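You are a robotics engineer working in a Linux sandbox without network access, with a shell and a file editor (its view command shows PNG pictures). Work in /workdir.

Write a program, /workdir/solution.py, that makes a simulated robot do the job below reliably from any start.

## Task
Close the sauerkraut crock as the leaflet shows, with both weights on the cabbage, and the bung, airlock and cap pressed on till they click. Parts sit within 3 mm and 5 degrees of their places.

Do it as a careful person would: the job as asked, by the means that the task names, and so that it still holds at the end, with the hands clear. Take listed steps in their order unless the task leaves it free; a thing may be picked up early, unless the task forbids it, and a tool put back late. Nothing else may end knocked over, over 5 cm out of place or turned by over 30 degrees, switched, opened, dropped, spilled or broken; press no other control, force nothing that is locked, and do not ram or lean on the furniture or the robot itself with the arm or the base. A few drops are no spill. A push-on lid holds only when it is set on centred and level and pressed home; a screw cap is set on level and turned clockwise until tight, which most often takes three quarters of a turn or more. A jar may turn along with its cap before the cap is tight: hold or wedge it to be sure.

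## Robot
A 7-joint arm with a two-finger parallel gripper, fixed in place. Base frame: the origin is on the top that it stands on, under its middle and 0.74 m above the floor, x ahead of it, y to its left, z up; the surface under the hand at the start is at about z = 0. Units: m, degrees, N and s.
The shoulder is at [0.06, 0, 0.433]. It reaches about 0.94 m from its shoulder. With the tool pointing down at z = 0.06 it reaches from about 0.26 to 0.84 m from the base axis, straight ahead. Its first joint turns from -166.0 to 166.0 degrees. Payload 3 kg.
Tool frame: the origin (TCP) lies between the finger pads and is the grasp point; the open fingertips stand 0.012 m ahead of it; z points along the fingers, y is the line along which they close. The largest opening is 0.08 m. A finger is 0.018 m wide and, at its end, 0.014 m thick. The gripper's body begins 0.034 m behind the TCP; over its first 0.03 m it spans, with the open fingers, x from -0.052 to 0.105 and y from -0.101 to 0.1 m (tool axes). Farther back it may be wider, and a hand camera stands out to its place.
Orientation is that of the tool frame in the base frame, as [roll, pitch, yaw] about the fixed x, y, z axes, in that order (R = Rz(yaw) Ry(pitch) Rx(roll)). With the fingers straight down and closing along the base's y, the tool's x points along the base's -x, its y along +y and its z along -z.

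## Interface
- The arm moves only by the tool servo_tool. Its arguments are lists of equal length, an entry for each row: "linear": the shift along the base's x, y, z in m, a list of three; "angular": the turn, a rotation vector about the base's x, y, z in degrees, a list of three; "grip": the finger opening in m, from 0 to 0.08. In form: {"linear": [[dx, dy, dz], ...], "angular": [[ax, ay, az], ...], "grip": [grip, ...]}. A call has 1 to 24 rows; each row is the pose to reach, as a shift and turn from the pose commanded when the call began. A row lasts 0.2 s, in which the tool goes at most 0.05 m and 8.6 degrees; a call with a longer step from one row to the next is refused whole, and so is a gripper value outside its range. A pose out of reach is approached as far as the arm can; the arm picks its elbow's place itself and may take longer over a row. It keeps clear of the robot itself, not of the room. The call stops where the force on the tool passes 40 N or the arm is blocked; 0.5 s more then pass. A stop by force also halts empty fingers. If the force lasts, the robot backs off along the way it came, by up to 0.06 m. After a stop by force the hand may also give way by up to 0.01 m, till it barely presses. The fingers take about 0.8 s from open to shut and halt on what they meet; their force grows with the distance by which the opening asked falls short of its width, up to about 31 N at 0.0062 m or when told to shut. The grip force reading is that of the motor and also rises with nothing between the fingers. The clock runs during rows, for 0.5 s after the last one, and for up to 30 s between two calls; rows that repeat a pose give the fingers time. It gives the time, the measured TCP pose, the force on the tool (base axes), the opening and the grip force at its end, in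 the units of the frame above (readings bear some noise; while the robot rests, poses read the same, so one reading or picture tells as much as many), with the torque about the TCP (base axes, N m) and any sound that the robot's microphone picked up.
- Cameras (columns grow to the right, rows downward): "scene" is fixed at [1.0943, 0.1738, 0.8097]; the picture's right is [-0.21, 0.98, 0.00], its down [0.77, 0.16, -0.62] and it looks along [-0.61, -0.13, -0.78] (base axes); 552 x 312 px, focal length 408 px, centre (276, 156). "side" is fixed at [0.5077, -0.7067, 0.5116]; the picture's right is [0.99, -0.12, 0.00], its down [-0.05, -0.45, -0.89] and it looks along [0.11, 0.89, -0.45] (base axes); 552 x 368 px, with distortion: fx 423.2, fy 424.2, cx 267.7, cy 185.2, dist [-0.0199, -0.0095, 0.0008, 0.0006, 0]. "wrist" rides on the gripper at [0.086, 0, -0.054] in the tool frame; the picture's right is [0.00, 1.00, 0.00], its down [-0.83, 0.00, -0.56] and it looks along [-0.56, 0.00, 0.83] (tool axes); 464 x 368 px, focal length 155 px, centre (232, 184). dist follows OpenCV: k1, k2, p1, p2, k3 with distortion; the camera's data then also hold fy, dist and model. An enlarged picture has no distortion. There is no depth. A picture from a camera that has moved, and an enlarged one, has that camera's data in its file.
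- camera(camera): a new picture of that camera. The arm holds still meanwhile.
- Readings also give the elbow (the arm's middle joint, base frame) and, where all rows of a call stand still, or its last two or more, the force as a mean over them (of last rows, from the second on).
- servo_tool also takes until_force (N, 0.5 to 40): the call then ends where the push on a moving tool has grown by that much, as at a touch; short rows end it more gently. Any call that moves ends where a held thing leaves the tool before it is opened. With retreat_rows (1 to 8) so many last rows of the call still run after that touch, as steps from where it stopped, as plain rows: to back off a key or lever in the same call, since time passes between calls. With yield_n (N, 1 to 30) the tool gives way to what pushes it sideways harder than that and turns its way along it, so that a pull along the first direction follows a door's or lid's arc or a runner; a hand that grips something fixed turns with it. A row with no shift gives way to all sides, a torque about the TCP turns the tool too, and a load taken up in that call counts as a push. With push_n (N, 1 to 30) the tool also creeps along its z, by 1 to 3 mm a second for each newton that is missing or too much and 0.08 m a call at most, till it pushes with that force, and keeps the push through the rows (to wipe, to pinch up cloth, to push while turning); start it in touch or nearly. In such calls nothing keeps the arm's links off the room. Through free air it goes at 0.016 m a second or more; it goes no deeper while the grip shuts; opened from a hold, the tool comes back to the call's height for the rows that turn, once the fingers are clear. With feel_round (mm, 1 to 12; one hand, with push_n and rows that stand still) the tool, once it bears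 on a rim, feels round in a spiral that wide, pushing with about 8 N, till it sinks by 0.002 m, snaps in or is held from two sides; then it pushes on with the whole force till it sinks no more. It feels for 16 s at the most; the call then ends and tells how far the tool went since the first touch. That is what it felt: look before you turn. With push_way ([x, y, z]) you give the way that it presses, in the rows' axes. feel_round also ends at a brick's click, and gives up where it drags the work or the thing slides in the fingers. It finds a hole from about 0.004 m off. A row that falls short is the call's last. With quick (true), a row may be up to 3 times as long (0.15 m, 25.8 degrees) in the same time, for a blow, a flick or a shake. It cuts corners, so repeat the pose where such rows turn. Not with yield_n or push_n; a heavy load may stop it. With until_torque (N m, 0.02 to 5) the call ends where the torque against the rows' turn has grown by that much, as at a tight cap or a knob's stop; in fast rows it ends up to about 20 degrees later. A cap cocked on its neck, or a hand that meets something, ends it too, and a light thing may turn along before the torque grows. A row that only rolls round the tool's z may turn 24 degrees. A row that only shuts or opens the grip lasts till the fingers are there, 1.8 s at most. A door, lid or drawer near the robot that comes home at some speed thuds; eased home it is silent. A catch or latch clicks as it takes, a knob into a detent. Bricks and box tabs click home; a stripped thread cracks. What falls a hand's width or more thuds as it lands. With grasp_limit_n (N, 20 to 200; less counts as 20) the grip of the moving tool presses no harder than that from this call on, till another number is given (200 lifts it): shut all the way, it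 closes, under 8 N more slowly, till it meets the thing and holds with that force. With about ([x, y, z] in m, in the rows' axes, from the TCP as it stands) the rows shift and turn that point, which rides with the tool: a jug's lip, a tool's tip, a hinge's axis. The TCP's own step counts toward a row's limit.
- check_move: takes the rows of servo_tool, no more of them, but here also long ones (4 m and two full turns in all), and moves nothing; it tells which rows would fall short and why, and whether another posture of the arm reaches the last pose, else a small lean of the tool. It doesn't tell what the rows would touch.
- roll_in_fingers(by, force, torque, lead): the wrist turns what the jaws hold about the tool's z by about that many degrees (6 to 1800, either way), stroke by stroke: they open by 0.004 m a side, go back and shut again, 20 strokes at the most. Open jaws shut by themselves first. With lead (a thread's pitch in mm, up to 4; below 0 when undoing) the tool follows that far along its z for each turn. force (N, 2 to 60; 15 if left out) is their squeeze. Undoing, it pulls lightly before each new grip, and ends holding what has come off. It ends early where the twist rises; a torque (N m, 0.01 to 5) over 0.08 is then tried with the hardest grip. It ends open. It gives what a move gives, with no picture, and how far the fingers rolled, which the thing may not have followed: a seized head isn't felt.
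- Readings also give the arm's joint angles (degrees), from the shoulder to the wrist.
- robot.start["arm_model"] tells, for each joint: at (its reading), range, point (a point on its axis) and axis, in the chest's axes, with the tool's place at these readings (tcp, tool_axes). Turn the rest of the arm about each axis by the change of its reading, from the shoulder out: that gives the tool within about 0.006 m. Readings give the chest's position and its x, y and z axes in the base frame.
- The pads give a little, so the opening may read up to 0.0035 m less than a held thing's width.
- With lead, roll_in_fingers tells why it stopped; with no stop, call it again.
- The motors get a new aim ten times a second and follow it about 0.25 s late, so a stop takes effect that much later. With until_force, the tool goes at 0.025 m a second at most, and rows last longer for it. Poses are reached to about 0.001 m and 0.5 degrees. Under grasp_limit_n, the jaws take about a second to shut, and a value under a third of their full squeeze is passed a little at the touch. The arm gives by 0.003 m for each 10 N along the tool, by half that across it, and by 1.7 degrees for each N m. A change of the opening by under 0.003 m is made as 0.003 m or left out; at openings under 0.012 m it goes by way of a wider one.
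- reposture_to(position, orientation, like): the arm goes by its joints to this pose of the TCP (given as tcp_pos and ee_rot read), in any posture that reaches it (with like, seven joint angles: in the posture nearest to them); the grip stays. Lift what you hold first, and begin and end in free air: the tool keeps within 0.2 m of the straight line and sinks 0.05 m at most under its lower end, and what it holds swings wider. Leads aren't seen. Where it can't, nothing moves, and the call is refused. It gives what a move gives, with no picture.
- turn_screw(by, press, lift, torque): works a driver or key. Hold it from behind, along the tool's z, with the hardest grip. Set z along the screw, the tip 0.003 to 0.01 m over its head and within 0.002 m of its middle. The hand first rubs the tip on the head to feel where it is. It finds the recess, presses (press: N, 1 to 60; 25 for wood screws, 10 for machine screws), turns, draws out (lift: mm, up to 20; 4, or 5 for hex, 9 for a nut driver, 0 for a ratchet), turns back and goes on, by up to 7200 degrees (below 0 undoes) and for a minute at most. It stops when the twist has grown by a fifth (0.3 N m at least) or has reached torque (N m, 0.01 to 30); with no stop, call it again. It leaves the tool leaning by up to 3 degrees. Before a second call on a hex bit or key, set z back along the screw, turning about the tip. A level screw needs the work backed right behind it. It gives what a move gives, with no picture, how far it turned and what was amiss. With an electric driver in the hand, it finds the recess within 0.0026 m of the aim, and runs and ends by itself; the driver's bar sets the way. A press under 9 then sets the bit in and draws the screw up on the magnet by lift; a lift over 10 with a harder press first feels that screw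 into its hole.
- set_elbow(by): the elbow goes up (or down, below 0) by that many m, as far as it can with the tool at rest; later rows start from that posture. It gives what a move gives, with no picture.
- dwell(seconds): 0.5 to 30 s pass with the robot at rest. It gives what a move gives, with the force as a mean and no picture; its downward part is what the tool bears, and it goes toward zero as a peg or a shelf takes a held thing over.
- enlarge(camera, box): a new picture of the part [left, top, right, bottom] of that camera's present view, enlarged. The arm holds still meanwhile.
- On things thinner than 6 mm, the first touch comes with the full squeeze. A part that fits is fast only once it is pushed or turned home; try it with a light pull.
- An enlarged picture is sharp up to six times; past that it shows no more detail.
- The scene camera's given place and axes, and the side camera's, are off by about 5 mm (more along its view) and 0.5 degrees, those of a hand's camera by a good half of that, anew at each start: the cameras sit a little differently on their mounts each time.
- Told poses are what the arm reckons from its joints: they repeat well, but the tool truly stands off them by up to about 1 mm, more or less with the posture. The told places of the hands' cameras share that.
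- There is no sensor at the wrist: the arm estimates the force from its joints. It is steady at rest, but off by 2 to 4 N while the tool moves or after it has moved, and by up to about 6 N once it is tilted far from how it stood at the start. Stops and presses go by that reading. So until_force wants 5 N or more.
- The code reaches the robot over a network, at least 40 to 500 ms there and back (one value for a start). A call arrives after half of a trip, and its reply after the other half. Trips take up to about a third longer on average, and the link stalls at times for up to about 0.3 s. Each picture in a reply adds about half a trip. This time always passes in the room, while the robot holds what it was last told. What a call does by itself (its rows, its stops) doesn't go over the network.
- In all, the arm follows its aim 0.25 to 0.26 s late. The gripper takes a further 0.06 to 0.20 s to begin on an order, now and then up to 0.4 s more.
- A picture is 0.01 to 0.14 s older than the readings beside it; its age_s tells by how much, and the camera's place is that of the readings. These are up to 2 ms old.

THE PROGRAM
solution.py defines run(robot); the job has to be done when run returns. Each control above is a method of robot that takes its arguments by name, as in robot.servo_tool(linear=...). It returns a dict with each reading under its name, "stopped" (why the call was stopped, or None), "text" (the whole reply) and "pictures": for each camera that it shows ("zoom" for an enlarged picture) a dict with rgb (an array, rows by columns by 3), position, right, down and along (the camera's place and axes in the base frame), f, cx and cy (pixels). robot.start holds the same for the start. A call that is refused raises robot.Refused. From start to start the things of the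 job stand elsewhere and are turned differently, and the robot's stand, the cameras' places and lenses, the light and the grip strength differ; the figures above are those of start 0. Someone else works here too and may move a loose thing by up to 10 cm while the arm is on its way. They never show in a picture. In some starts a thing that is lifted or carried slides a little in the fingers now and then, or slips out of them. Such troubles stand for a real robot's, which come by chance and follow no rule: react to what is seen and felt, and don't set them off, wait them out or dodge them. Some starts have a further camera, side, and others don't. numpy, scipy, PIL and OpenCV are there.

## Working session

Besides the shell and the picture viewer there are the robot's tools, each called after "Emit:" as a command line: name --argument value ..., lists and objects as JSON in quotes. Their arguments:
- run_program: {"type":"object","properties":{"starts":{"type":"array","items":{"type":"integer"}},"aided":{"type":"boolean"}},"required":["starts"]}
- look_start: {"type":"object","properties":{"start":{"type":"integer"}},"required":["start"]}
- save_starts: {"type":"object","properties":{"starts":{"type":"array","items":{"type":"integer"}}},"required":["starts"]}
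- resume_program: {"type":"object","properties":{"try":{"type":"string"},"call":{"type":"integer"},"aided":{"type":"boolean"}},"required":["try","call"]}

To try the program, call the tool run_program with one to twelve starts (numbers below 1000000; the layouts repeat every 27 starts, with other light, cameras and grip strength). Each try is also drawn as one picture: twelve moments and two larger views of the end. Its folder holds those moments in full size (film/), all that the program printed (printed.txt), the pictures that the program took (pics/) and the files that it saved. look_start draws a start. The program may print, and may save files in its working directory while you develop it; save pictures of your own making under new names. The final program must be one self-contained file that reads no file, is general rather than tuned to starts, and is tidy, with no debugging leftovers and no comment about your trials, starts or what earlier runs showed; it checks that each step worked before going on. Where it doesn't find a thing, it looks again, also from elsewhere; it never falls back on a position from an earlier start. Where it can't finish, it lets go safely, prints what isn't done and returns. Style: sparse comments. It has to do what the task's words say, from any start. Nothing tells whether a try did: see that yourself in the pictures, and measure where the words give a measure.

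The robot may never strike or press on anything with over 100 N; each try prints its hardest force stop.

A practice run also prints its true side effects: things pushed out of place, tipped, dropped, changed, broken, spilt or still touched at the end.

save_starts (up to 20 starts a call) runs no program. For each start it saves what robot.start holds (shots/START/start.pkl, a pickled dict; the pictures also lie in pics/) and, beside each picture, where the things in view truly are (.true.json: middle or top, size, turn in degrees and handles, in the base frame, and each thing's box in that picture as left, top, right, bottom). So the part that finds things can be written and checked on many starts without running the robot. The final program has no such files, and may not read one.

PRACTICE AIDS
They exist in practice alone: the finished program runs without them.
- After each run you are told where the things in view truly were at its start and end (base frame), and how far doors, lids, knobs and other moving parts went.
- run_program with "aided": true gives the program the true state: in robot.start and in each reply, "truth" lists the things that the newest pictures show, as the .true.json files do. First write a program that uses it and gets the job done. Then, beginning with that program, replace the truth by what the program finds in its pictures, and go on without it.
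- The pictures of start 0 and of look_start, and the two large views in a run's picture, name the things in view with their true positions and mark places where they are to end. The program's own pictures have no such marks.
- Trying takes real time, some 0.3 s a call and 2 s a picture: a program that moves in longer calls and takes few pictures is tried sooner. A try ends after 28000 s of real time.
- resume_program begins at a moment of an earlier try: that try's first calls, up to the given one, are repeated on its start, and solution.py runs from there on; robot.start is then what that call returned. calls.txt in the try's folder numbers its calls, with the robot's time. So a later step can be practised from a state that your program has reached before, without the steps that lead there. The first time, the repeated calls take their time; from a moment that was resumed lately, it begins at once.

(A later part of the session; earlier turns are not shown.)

```bash
cd /workdir && wc -l src/*.py dev/hooks.py && cat src/a_shapes.py
```

```text
  301 src/a_shapes.py
  288 src/b_vision.py
  139 src/c_arm.py
  127 src/d_robot.py
  185 src/e_plan.py
  412 src/f_job.py
   91 dev/hooks.py
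 1543 total
"""Closes the sauerkraut crock: weights, cover, bung, airlock, bell and dust cap, in the leaflet's order.

Parts are found by fitting their known outlines to pictures of the wrist camera. Each is measured before
the grasp, in the hand and after it is set; the next step is always chosen from what was last seen.
"""
import itertools

import cv2
import numpy as np
from scipy.linalg import block_diag
from scipy.spatial import ConvexHull
from scipy.spatial.transform import Rotation as Rot

MM = 1e-3
X, Y, Z = np.eye(3)


def unit(v):
    v = np.asarray(v, float)
    return v / (np.linalg.norm(v, axis=-1, keepdims=True) + 1e-12)


def frame(place=(0, 0, 0), R=np.eye(3)):
    place, R = np.asarray(place, float), np.asarray(R, float)
    T = np.zeros(np.broadcast_shapes(place.shape[:-1], R.shape[:-2]) + (4, 4))
    T[..., :3, :3], T[..., :3, 3], T[..., 3, 3] = R, place, 1
    return T


def turn(axis, degrees):
    return frame(R=Rot.from_rotvec(np.radians(degrees)[..., None] * axis).as_matrix())


def inv(T):
    return np.linalg.inv(T)


def apply(T, points):
    return points @ np.swapaxes(T[..., :3, :3], -1, -2) + T[..., None, :3, 3]


def angle(a, b):
    return np.degrees(np.arccos(np.clip((unit(a) * unit(b)).sum(-1), -1, 1)))


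def azimuth(v):
    return np.degrees(np.arctan2(v[..., 1], v[..., 0]))


def heading(degrees):
    return turn(Z, degrees)[..., :3, 0]


def twisted(T, twist, centre):
    """T shifted by twist[:3] and turned by twist[3:] about centre."""
    R = Rot.from_rotvec(twist[..., 3:]).as_matrix()
    return frame(centre + twist[..., :3] - R @ centre, R) @ T


def levelled(T, up=Z):
    """T turned the short way about its origin till its z points along up."""
    return frame(T[:3, 3], Rot.align_vectors([up], [T[:3, 2]])[0].as_matrix() @ T[:3, :3])


def polyline(corners, step=2.5 * MM):
    """Points along a polyline, with their directions."""
    points, ways = [], []
    for a, b in zip(corners[:-1], corners[1:]):
        n = max(1, round(np.linalg.norm(b - a) / step))
        points.append(a + (np.arange(n)[:, None] + .5) / n * (b - a))
        ways.append(np.tile(unit(b - a), (n, 1)))
    return np.vstack(points), np.vstack(ways)


def circle(radius, height, count):
    out = heading(np.arange(count) * 360 / count)
    return out * radius + height * Z, np.cross(Z, out)


def rays(p, eye):
    return p[:, None] + (eye - p)[:, None] * np.geomspace(.008, .97, 44)[:, None]


class Convex:
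    """A convex solid given by its corners (mm)."""

    def __init__(self, corners):
        self.corners = np.array(corners, float) * MM
        self.planes = np.unique(ConvexHull(self.corners).equations.round(7), axis=0)

    def distance(self, p):
        return (p @ self.planes[:, :3].T + self.planes[:, 3]).max(-1)

    def edges(self, eye):
        return []


def block(*spans):
    return Convex(list(itertools.product(*spans)))


class Sweep:
    """A profile (mm, anticlockwise: offset, height, crease weight) swept round z or along a convex plan."""
    CELL = .2 * MM

    def __init__(self, profile, plan=None):
        profile = np.array([tuple(p) + (0,) * (3 - len(p)) for p in profile], float)
        self.profile, self.crease = profile[:, :2] * MM, profile[:, 2]
        self.normals = unit(np.roll(self.profile, -1, 0) - self.profile) @ [[0, -1], [1, 0]]
        self.plan = None if plan is None else np.c_[plan, np.zeros(len(plan))] * MM
        if plan is None:
            self.corners = np.vstack([circle(r, z, 24)[0] for r, z in self.profile])
        else:
            self.sides = np.cross(unit(np.roll(self.plan, -1, 0) - self.plan), Z)
            self.corners = np.vstack([self.plan + z * Z for z in (self.profile[:, 1].min(), self.profile[:, 1].max())])
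        section = self.profile - (self.profile[:, :1] == 0) * (plan is None) * np.array([.03, 0])
        self.origin = section.min(0) - .03
        inside = np.zeros(np.ceil((section.max(0) + .03 - self.origin) / self.CELL).astype(int)[::-1], np.uint8)
        cv2.fillPoly(inside, [np.round((section - self.origin) / self.CELL * 16).astype(np.int32)], 1, shift=4)
        self.table = self.CELL * (cv2.distanceTransform(1 - inside, cv2.DIST_L2, 5)
                                  - cv2.distanceTransform(inside, cv2.DIST_L2, 5) + inside)

    def distance(self, p):
        if self.plan is None:
            r = np.hypot(p[..., 0], p[..., 1])
        else:
            r = (p @ self.sides.T - (self.plan * self.sides).sum(1)).max(-1)
        cell = np.round((np.stack([r, p[..., 2]], -1) - self.origin) / self.CELL)
        near = np.clip(cell, 0, np.array(self.table.shape[::-1]) - 1).astype(int)
        d, beyond = self.table[near[..., 1], near[..., 0]], self.CELL * np.linalg.norm(cell - near, axis=-1)
        return np.where(beyond > 0, np.hypot(d, beyond), d)

    def edges(self, eye):
        """Outline and crease points seen from eye, as (points, directions, weights)."""
        found = []
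        for j, (r, z) in enumerate(self.profile):
            before, after = self.normals[j - 1], self.normals[j]
            if self.plan is None and r > 0:
                p, way = circle(r, z, int(np.clip(2500 * r, 24, 96)))
            elif self.plan is not None and r > -.01:
                p, way = polyline(np.vstack([self.plan, self.plan[0]]), 4 * MM)
                p = p + r * np.cross(way, Z) + z * Z
            else:
                continue
            ray = unit(eye - p)
            a, b = ((ray * (n[0] * np.cross(way, Z) + n[1] * Z)).sum(1) > 0 for n in (before, after))
            convex = before[0] * after[1] > before[1] * after[0]
            found.append((p, way, np.where((a != b) & convex, 1, self.crease[j] * (a & b))))
            r2, z2 = self.profile[(j + 1) % len(self.profile)]
            if self.plan is None and after[0] > .3 and np.hypot(r2 - r, z2 - z) > 3 * MM:
                cosine = (r - after[1] * (eye[2] - z) / after[0]) / max(np.hypot(*eye[:2]), 1e-6)
                for side in (-1, 1) if abs(cosine) < 1 else ():
                    out = heading(azimuth(eye) + side * np.degrees(np.arccos(cosine)))
                    p, way = polyline([out * r + z * Z, out * r2 + z2 * Z], 2 * MM)
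                    found.append((p, way, np.ones(len(p))))
        return found


class Shape:
    """Solids, with marks (points, directions, weight) drawn on them; a weight below 0 is a thin dark line."""

    def __init__(self, solids, marks=()):
        self.solids, self.marks = solids, marks
        self.corners = np.vstack([s.corners for s in solids])
        self.low, self.high = self.corners.min(0), self.corners.max(0)
        self.centre, self.size = (self.low + self.high) / 2, (self.high - self.low).max()

    def distance(self, p, cutoff=.03):
        d = np.full(p.shape[:-1], cutoff)
        near = ((p > self.low - cutoff) & (p < self.high + cutoff)).all(-1)
        if near.any():
            q = p[near]
            d[near] = np.minimum(np.min([s.distance(q) for s in self.solids], 0), cutoff)
        return d

    def edges(self, eye):
        found = [e for s in self.solids for e in s.edges(eye)]
        found += [(p, way, np.full(len(p), weight)) for p, way, weight in self.marks]
        p, way, weight = (np.concatenate(a) for a in zip(*found))
        return p[weight != 0], way[weight != 0], weight[weight != 0]


def board(a, b):
    return Shape([Sweep([(-90, 0), (0, 0), (0, 7.2), (-.8, 8), (-90, 8)], [(a, -b), (a, b), (-a, b), (-a, -b)])])


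def crock():
    solids = [Sweep([(0, 0), (70, 0), (73, 20), (76, 55), (75.2, 80), (73, 102), (75.8, 106.7), (75.9, 113.3),
                     (75.3, 114.4), (74, 115), (68.15, 115, 1), (65, 72), (0, 72)])]
    ridge, crest = (np.array([(x, side * y, z) for side in (-1, 1) for x, y in half[::-side]]) for half, z in
                    ((((73, 27), (86, 16), (89, 10)), 88), (((71, 24), (83, 13.5), (85, 9)), 92)))
    marks = []
    for flip in (1, 1, 1), (-1, -1, 1):
        solids.append(Convex(np.vstack([ridge, crest, crest - 8 * Z]) * flip))
        marks += [polyline(line * flip * MM, 1.5 * MM) + (weight,) for line, weight in ((ridge, 1), (crest, .3))]
    return Shape(solids, marks)


def leaflet():
    face = frame((0, -97 * MM, 0)) @ turn(X, 60)
    lines = [[(u, 15), (u, 275)] for u in (-203, -68, 67, 201)] + [[(-203, v), (201, v)] for v in (15, 100, 188, 275)]
    marks = [polyline(apply(face, np.c_[line, (0, 0)] * MM), .012) + (-.5,) for line in lines]
    for u, v, *radii in ((-136, 222, 26, 30), (-2, 222, 26, 30), (133, 223, 22, 30), (-2, 127, 19, 23),
                         (-136, 53, 13, 12), (-1, 48, 26, 31), (133, 52, 33, 33), (133, 52, 10, 10)):
        ring = heading(np.arange(0, 361, 20)) * (*radii, 0) + (u, v, 0)
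        marks.append(polyline(apply(face, ring * MM), .012) + (1,))
    return Shape([Convex([(x, y, z) for x in (-210, 210) for y, z in ((-97, 0), (56, 265), (62, 263), (98, 0))])], marks)


HALF_MOON = [(62 * np.cos(a) - 28, 62 * np.sin(a)) for a in np.linspace(-1.5385, 1.5385, 21)]
SHAPES = {
    "crock": crock(),
    "weight": Shape([
        Sweep([(-40, 0), (-1, 0), (-.1, 1.4), (-.1, 11.1, .6), (-1, 12), (-40, 12)], HALF_MOON),
        Sweep([(0, 11), (8.8, 11), (8.8, 12), (10.15, 30.1), (10.1, 30.6, .7), (9.4, 31), (0, 31)])]),
    "cover": Shape([Sweep([(11, 0), (63, 0), (64.5, 2), (64.5, 7), (75, 7), (76.2, 7.7), (76.2, 13), (75.5, 14.4),
                           (74, 15), (22, 15), (22, 31), (21.7, 32.4, .3), (20.5, 33.2), (16.3, 33.3, .8),
                           (15, 31.6), (14.5, 15), (11, 15)])]),
    "bung": Shape([Sweep([(5.1, 0, 1), (12.5, 0), (13.75, 1.9), (15.55, 28, 1), (6.5, 28, .6), (5.15, 26.5, .8)])]),
    "airlock": Shape([Sweep([(3, 0), (3.8, 0), (4.8, 1.1), (4.8, 18), (8, 18), (8, 20.2), (4.8, 20.2), (4.8, 27.4),
                             (18, 35.4), (19, 37), (19, 88, .6), (17, 88), (17, 37), (3, 29)])],
                     [circle(19 * MM, 58 * MM, 48) + (-1.5,)]),
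    "bell": Shape([Sweep([(9.8, 0, 1), (11.4, 0), (11.45, 39.7), (10.8, 41.3, .2), (9.2, 42), (0, 42), (0, 20),
                          (9.8, 20)])]),
    "cap": Shape([Sweep([(20, 0, .7), (22.95, 0), (22.9, 10.2), (22.75, 10.6, .6), (22, 11), (0, 11), (0, 9), (20, 9)])]),
    "socket": Shape([Sweep([(0, 0), (13, 0), (13, 19), (12, 20, .3), (6.5, 20), (5, 18.5, .7), (5, 2), (0, 2)])]),
    "large board": board(85, 150),
    "small board": board(70, 80),
    "leaflet": leaflet(),
    "stand": Shape([block((-210, 145), (-145, 205), (45, 101)),
                    Convex(np.vstack([circle(80, z, 8)[0] + 60 * X for z in (100, 520)]))]),
    "unseen": Shape([block((-1500, 1500), (-1500, 1500), (0, 270))]),
}

PALM = [Convex([(x * s, y * t, z) for s in (-1, 1) for t in (-1, 1)
                for x, y, z in ((18, 96, -34), (22, 103, -44), (32, 104, -100), (32, 104, -135))]),
        block((-53, -25), (-17, 17), (-87, -46)),
        Convex([(x, y, z) for y in (-13, 13) for x, z in ((97, -45), (111, -67), (90, -84), (74, -61))]),
        Convex([(x, y, z) for y in (-7, 7) for x, z in ((30, -98), (30, -85), (88, -63), (90, -76))])]


def pads(opening):
    """The edges of the dark finger pads that the wrist camera sees, in the tool frame."""
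    lines = np.array([[(10.55, 1, 7.2), (10.55, 8, 7.2)], [(-5, 1, -8.4), (-5, 7, -8.4)],
                      [(11.15, 8.3, -7.4), (11.15, 8.3, 4.2)], [(9.15, 6.95, -8.4), (-3, 6.95, -8.4)]]) * MM
    marks = [polyline((line + Y * opening / 2) * (1, side, 1), MM) + (1,) for line in lines for side in (-1, 1)]
    return Shape([block((-1, 1), (-1, 1), (-1, 1))], marks)


def fingers(opening):
    """The two fingers at that opening, in the tool frame."""
    solids = []
    for side in (-1, 1):
        for levels in (((9, 0, 14, 9.5), (6.5, 0, 14, 12), (9, 0, 14, -7)),
                       ((9, 7.5, 15, -7), (10.5, 17, 26, -22), (10.5, 17, 26, -35))):
            solids.append(Convex([(s * x, side * (opening / 2 / MM + y), z) for x, inner, outer, z in levels
                                  for s in (-1, 1) for y in (inner, outer)]))
    return solids


class Thing:
    def __init__(self, kind, pose=np.eye(4), shape=None):
        self.kind, self.pose, self.shape = kind, pose, shape or SHAPES[kind]
        self.merit, self.views, self.clicked = 0, [], False
        self.presses = self.placings = self.pushes = 0

    def at(self, pose):
        return Thing(self.kind, pose, self.shape)

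    def distance(self, p, cutoff=.03):
        return self.shape.distance((p - self.pose[:3, 3]) @ self.pose[:3, :3], cutoff)

    def outline(self, eye):
        """The edges that the thing itself does not hide from the eye: points, directions and weights."""
        eye = apply(inv(self.pose), eye)[0]
        p, way, weight = self.shape.edges(eye)
        seen = self.shape.distance(rays(p, eye), MM).min(1) > -.35 * MM
        return apply(self.pose, p[seen]), way[seen] @ self.pose[:3, :3].T, weight[seen]

    @property
    def corners(self):
        return apply(self.pose, self.shape.corners)

    @property
    def centre(self):
        return apply(self.pose, self.shape.centre)[0]

    @property
    def top(self):
        return apply(self.pose, self.shape.high * Z)[0]

    @property
    def axis(self):
        return self.pose[:3, 2]


def clearance(things, p, cutoff=.03):
    d = np.full(p.shape[:-1], cutoff)
    for thing in things:
        d = np.minimum(d, thing.distance(p, cutoff))
    return d
```

```bash
cd /workdir && cat src/b_vision.py
```

```text
MOUNT = frame((.0862, 0, -.0544)) @ turn(Y, -34.23) @ turn(Z, 90)
WRIST_SIZE, WRIST_FOCAL = np.array([464, 368]), 155


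def sample(image, uv):
    flat = np.asarray(uv, np.float32).reshape(-1, 2)
    padded = np.resize(flat, (-(-len(flat) // 1024), 1024, 2))
    values = cv2.remap(image, padded, None, cv2.INTER_LINEAR, borderMode=cv2.BORDER_REPLICATE)
    return values.reshape(-1, *image.shape[2:])[:len(flat)].reshape(uv.shape[:-1] + image.shape[2:])


class View:
    """A picture with its camera; hand is the gripper as it stood, which hides part of the picture."""

    def __init__(self, rgb, camera, focal, middle, hand=None):
        self.rgb, self.camera, self.focal, self.middle, self.hand = rgb, camera, focal, np.array(middle), hand
        self.size = np.array(rgb.shape[1::-1])
        self.smooth = cv2.GaussianBlur(rgb.astype(np.float32), (0, 0), 1.2)
        self.lab = cv2.GaussianBlur(cv2.cvtColor(rgb.astype(np.float32) / 255, cv2.COLOR_RGB2Lab), (0, 0), .8)
        self.gx, self.gy = (cv2.Scharr(self.lab, -1, *d) / 32 for d in ((1, 0), (0, 1)))
        power = (self.gx ** 2 + self.gy ** 2).sum(2)
        self.faint = .5 + 2.5 * np.sqrt(np.percentile(power[power > 0], 25))
        self.maps = {}

    @property
    def eye(self):
        return self.camera[:3, 3]

    def project(self, p):
        v = (p - self.eye) @ self.camera[:3, :3]
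        return self.focal * v[..., :2] / np.maximum(v[..., 2:], 1e-3) + self.middle

    def contains(self, uv, border=2):
        u, v = uv[..., 0], uv[..., 1]
        return (u > border) & (v > border) & (u < self.size[0] - 1 - border) & (v < self.size[1] - 1 - border)

    def sees(self, p, others=()):
        seen = self.contains(self.project(p))
        if seen.any():
            room = clearance([t for t in (*others, self.hand) if t], rays(p[seen], self.eye)[:, 8:], 2 * MM)
            seen[seen] = room.min(1) > .8 * MM
        return seen

    def outline(self, thing, others=()):
        p, way, weight = thing.outline(self.eye)
        seen = self.sees(p, others)
        return p[seen], way[seen], weight[seen]

    def colour(self, p):
        """Log red over green, log blue over green and log brightness where the points appear."""
        red, green, blue = np.moveaxis(np.log(sample(self.smooth, self.project(p)) + 4), -1, 0)
        return np.stack([red - green, blue - green, green], -1)

    def across(self, p, way):
        uv = self.project(p)
        return uv, unit(self.project(p + 1e-4 * way) - uv) @ [[0, -1], [1, 0]]

    def directions(self, blur):
        """Edge direction at each pixel as a doubled angle, about equally strong for all clear edges."""
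        if blur not in self.maps:
            xx, yy, xy = ((a * b).sum(2) for a, b in ((self.gx, self.gx), (self.gy, self.gy), (self.gx, self.gy)))
            size = np.sqrt(xx + yy) + 1e-6
            crest = (size / cv2.dilate(size, np.ones((5, 5), np.uint8))) ** 4
            field = np.dstack([xx - yy, 2 * xy]) * (crest / (size ** 2 + self.faint ** 2))[..., None]
            self.maps[blur] = cv2.GaussianBlur(field.astype(np.float32), (0, 0), blur) * np.hypot(blur, .8) * 1.1
        return self.maps[blur]

    def agreement(self, p, way, blur, shifts=0):
        """How well the picture's edges run along the given ones, also for many shifts of them."""
        n, uv = self.across(p, way)[1], self.project(p + shifts)
        field = sample(self.directions(blur), uv)
        along = field[..., 0] * (n[..., 0] ** 2 - n[..., 1] ** 2) + field[..., 1] * 2 * n[..., 0] * n[..., 1]
        return np.clip(along, -.2, 1) * self.contains(uv)

    def match(self, p, way, weight, reach):
        """For each point the offset (px) to the best edge across it, that edge's clarity, and the normal."""
        uv, n = self.across(p, way)
        t = np.arange(-2 * reach - 1, 2 * reach + 1.01, .5)
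        line = uv[:, None] + t[:, None] * n[:, None]
        gx, gy = sample(self.gx, line), sample(self.gy, line)
        nx, ny = n[:, 0, None, None], n[:, 1, None, None]
        size = np.linalg.norm(gx * nx + gy * ny, axis=2) - .7 * np.linalg.norm(gx * ny - gy * nx, axis=2)
        thin = weight < 0
        if thin.any():
            half = 1.2 + .4 * MM * self.focal / np.linalg.norm(p[0] - self.eye)
            left, mid, right = (sample(self.lab, line[thin] + s * half * n[thin, None])[..., 0] for s in (-1, 0, 1))
            size[thin] = .5 * (left + right - 2 * mid) - .3 * np.abs(left - right)
        a, b, c = size[:, :-2], size[:, 1:-1], size[:, 2:]
        clarity = np.where((b >= a) & (b > c) & (b > 0), b ** 2 / (b ** 2 + self.faint ** 2), 0)
        best = np.arange(len(p)), np.argmax(clarity * b.clip(0) ** .3 * np.exp(-.5 * (t[1:-1] / reach) ** 2), 1)
        shift = .25 * (c - a)[best] / np.maximum((2 * b - a - c)[best], 1e-6)
        return t[1:-1][best[1]] + shift.clip(-.25, .25), clarity[best], n

    def slopes(self, p, n, centre):
        """How far each point moves across its edge (px) for a twist about centre."""
        v = (p - self.eye) @ self.camera[:3, :3]
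        g = np.c_[n, -(n * v[:, :2]).sum(1) / v[:, 2]] * self.focal / v[:, 2:] @ self.camera[:3, :3].T
        return np.c_[g, np.cross(p - centre, g)]


def doubt(shift, turning, axes=np.eye(4)):
    """Spread of a pose (mm and degrees along and about the given axes) as a matrix on twists."""
    return np.kron(np.eye(2), axes[:3, :3]) * np.r_[np.ones(3) * shift * MM, np.radians(np.ones(3) * turning)]


def scatter(thing, views, spread, others, seed):
    """Moves the thing within the spread to where its outline agrees best with the pictures."""
    rng = np.random.default_rng(seed)
    scale = 1.
    for blur in (7, 4, 4, 2, 2):
        draws = rng.normal(size=(400, 6)) * scale
        draws[0] = 0
        moves = twisted(np.eye(4), draws @ spread.T, thing.centre)
        merit = -.002 * (draws ** 2).sum(1)
        for view in views:
            p, way, weight = (a[::2] for a in view.outline(thing, others))
            if len(p):
                fits = view.agreement(apply(moves, p), way @ moves[:, :3, :3].transpose(0, 2, 1), blur)
                merit = merit + fits @ np.abs(weight) / np.abs(weight).sum()
        thing = thing.at(moves[np.argmax(merit)] @ thing.pose)
        scale *= .55
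    return thing


def fit(thing, views, spread, others=(), tries=2):
    """Lays the thing's outline on the pictures' edges; spread says how far its pose may be off."""
    starts = [thing] + [scatter(thing, views, spread, others, seed) for seed in range(tries)]
    return max((settle(start, thing, views, spread, others) for start in starts), key=lambda t: t.merit)


def settle(thing, prior, views, spread, others):
    """Draws the outline onto the nearest edges; each of several pictures may be off by a small shift of its own."""
    count = len(views)
    firmness = block_diag(np.linalg.inv(spread @ spread.T), np.eye(3 * count) / ((.4 if count > 1 else .01) * MM) ** 2)
    slips = np.zeros((count, 3))
    for reach in (4, 3, 2, 1.5, 1):
        centre, rows = thing.centre, []
        for view, slip, which in zip(views, slips, np.eye(count)):
            p, way, weight = view.outline(thing, others)
            if len(p):
                offset, clarity, n = view.match(p + slip, way, weight, reach)
                slopes = view.slopes(p, n, centre)
                rows.append(np.c_[slopes, np.kron(which, slopes[:, :3]), offset, clarity * np.abs(weight)])
        if not rows:
            break
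        J, offset, trust = np.split(np.vstack(rows), (-2, -1), 1)
        swing = Rot.from_matrix((thing.pose @ inv(prior.pose))[:3, :3]).as_rotvec()
        drift = np.r_[centre - prior.centre, swing, slips.ravel()][:, None]
        step = 0 * drift
        for _ in range(4):
            w = .15 * trust / (1 + ((offset - J @ step) / (.5 * reach)) ** 2) ** 2
            step = np.linalg.solve(J.T @ (w * J) + firmness, J.T @ (w * offset) - firmness @ drift)
        thing = thing.at(twisted(thing.pose, step[:6, 0], centre))
        slips += step[6:].reshape(-1, 3)
    thing = thing.at(thing.pose)
    thing.merit, thing.views = np.mean([support(thing, v, others, slip) for v, slip in zip(views, slips)]), views
    return thing


def support(thing, view, others=(), slip=0):
    """The share of the thing's outline that lies on edges of the picture."""
    p, way, weight = view.outline(thing, others)
    if len(p) < 8:
        return 0.
    offset, clarity, _ = view.match(p + slip, way, weight, 1)
    return (clarity * np.exp(-.5 * (offset / 1.2) ** 2)) @ np.abs(weight) / (np.abs(weight).sum() + 3)


def lying(step, end=360):
    return turn(Z, np.arange(0, end, step)) @ turn(Y, 90)


FIXTURES = ("crock", "leaflet", "large board", "small board", "socket")
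UPRIGHT = np.eye(4)[None]
LEAN = {"cap": .26, "weight": .12, "cover": .08}  # tilt (rad) of a part that rests on a board's edge
BLUE, WOOD = (-.29, .3, .14), (.26, -.36, .15)
# kind: the ways it can rest, its tint against the table's (red, blue, tolerance), points that show the tint
LOOKS = {
    "crock": (UPRIGHT, (0, -.42, .25), circle(.035, .072, 6)[0]),
    "leaflet": (turn(Z, np.arange(0, 360, 3)) @ frame(.28 * Y), (0, 0, 9), Z[None] * .1),
    "large board": (turn(Z, np.arange(0, 180, 3)), BLUE, np.array(list(itertools.product((-.075, .075), (-.14, 0, .14), [.008])))),
    "small board": (turn(Z, np.arange(0, 180, 5)), BLUE, np.array(list(itertools.product((-.06, 0, .06), (-.07, .07), [.008])))),
    "socket": (UPRIGHT, WOOD, circle(.009, .02, 6)[0]),
    "weight": (turn(Z, np.arange(0, 360, 8)), (.05, -.06, .08), circle(1, .012, 6)[0] * (.017, .04, 1)),
    "cover": (UPRIGHT, WOOD, circle(.05, .015, 6)[0]),
    "bung": (np.vstack([UPRIGHT, lying(20)]), (.85, -.78, .4), circle(.009, .018, 6)[0]),
    "airlock": (lying(8), (-.09, .09, .13), np.outer(np.linspace(.04, .08, 4), Z)),
    "bell": (np.vstack([UPRIGHT, lying(12, 180)]), (-.01, .03, .09), np.outer(np.linspace(.01, .036, 4), Z)),
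    "cap": (UPRIGHT, (1.2, -.14, .5), circle(.016, .01, 6)[0]),
}


def tinted(thing, view, table, shifts=0):
    """From 0 to 1: whether the picture has the thing's colour where the thing would be."""
    _, (*tint, tolerance), spots = LOOKS[thing.kind]
    off = view.colour(apply(thing.pose, spots) + shifts)[..., :2] - tint
    off = 0 * off if table is None else off - table
    return (1 / (1 + ((off ** 2).sum(-1) / tolerance ** 2) ** 2)).mean(-1)


def set_down(thing, others, level=0):
    """The thing at the height where it rests on that level, or on something flat under its middle."""
    column = thing.centre * (1, 1, 0) + np.outer(level + np.arange(.5, 25) * MM, Z)
    solid = clearance([t for t in others if "board" in t.kind or t.kind == "cover"], column) < 0
    return thing.at(frame(Z * (column[solid, 2].max(initial=level) - thing.corners[:, 2].min())) @ thing.pose)


def clash(thing, others):
    """How deep the thing would reach into the others."""
    others = [t for t in others if "board" not in t.kind]
    return -min(0, clearance(others, np.linspace(thing.centre, thing.corners, 3)).min())


def seek(kind, view, spot, span, others, table):
    """The likeliest poses of such a thing within a square round the spot and resting at its level, best first."""
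    step = np.clip(.06 * SHAPES[kind].size, .0025, .007)
    blur = round(max(1, .7 * step * view.focal / np.linalg.norm(view.eye - spot)), 1)
    tiles = int(np.ceil(span / .18))
    line = np.arange(-span / tiles / 2, span / tiles / 2, step)
    grid = np.array(list(itertools.product(line, line, [0])))
    guesses = []
    for tile in itertools.product(*[(np.arange(tiles) + .5) / tiles - .5] * 2, [0]):
        middle = spot + span * np.array(tile)
        shifts = grid[view.sees(middle + grid + .016 * Z, others) | (kind == "leaflet")][:, None]
        for stance in LOOKS[kind][0] if len(shifts) else ():
            thing = Thing(kind, stance)
            foot = np.r_[thing.centre[:2] * (kind != "leaflet"), thing.corners[:, 2].min() - 4 * MM]
            thing = thing.at(frame(middle - foot) @ stance)
            tint = tinted(thing, view, table, shifts)
            likely = np.flatnonzero(tint > .2)
            p, way, weight = thing.outline(view.eye)
            if len(likely) and len(p):
                few = np.linspace(0, len(p) - 1, min(len(p), 70)).astype(int)
                weight = np.abs(weight[few])
                score = view.agreement(p[few], way[few], blur, shifts[likely]) @ weight / weight.sum() * tint[likely]
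                guesses.append((score.max(), thing.at(frame(shifts[likely[score.argmax()], 0]) @ thing.pose)))
    found, tried = [], []
    for _, guess in sorted(guesses, key=lambda g: -g[0]):
        if len(tried) < 8 and sum(np.linalg.norm(guess.centre - c) < 5 * step for c in tried) < 3:
            tried.append(guess.centre)
            fixed = kind in FIXTURES
            spread = doubt((step / MM, step / MM, 1 if fixed else 2.5), (.2, .2, 3) if fixed else 6)
            thing = fit(set_down(guess, others, spot[2]), [view], spread, others, tries=1)
            shown = len(view.outline(thing, others)[0]) / max(1, len(thing.outline(view.eye)[0]))
            thing.merit *= tinted(thing, view, table) ** .5 * min(1, shown / .6)
            if clash(thing, others) < 4 * MM:
                found.append(thing)
    return sorted(found, key=lambda t: -t.merit)


def hollow(thing, height, others):
    """How much darker than its side a tube's end looks, in the pictures that face this end."""
    end = apply(thing.pose, circle(3 * MM, height, 6)[0])
    out = unit(end.mean(0) - thing.centre)
    side = apply(thing.pose, LOOKS[thing.kind][2])
    return max([view.colour(side)[:, 2].max() - np.median(view.colour(end)[:, 2]) - .55 for view in thing.views
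                if angle(view.eye - end[0], out) < 68 and view.sees(end + 2 * MM * out, others).all()], default=0)


def squared(thing):
    """The thing turned to stand or lie exactly, whichever is nearer."""
    stands = abs(thing.axis[2]) > .7
    axis = unit(thing.axis * ((0, 0, 1) if stands else (1, 1, 0)))
    pivot = frame(thing.shape.high * Z if thing.axis[2] > .7 else thing.shape.centre)
    return thing.at(levelled(thing.pose @ pivot, axis) @ inv(pivot))


def best_reading(thing, views, others):
    """Fits the thing anew, also in the other poses that look much the same."""
    if thing.kind == "crock":
        turned = [thing.at(thing.pose @ turn(Z, yaw)) for yaw in range(-88, 92, 4)]
        thing = max(turned, key=lambda t: sum(support(t, view, others) for view in views))
        return fit(thing, views, doubt(2, (.2, .2, 3)), others)
    guesses = [thing]
    if thing.kind in ("bung", "bell", "cap"):
        middle = frame(thing.shape.centre)
        guesses.append(thing.at(thing.pose @ middle @ turn(X, 180) @ inv(middle)))

    def worth(t):
        return t.merit + (t.kind == "bell" and hollow(t, 0, others) - hollow(t, t.shape.high[2], others))

    resting = max((fit(squared(t), views, doubt(2.5, (.4, .4, 4)), others) for t in guesses), key=worth)
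    guesses += [resting.at(twisted(resting.pose, np.r_[3 * MM * Z, way * LEAN[thing.kind]], resting.centre))
                for way in (circle(1, 0, 6)[0] if thing.kind in LEAN else [])]
    leaning = max((fit(t, views, doubt(2.5, 5), others) for t in guesses + [resting]), key=worth)
    return leaning if worth(leaning) > worth(resting) + .04 else resting
```

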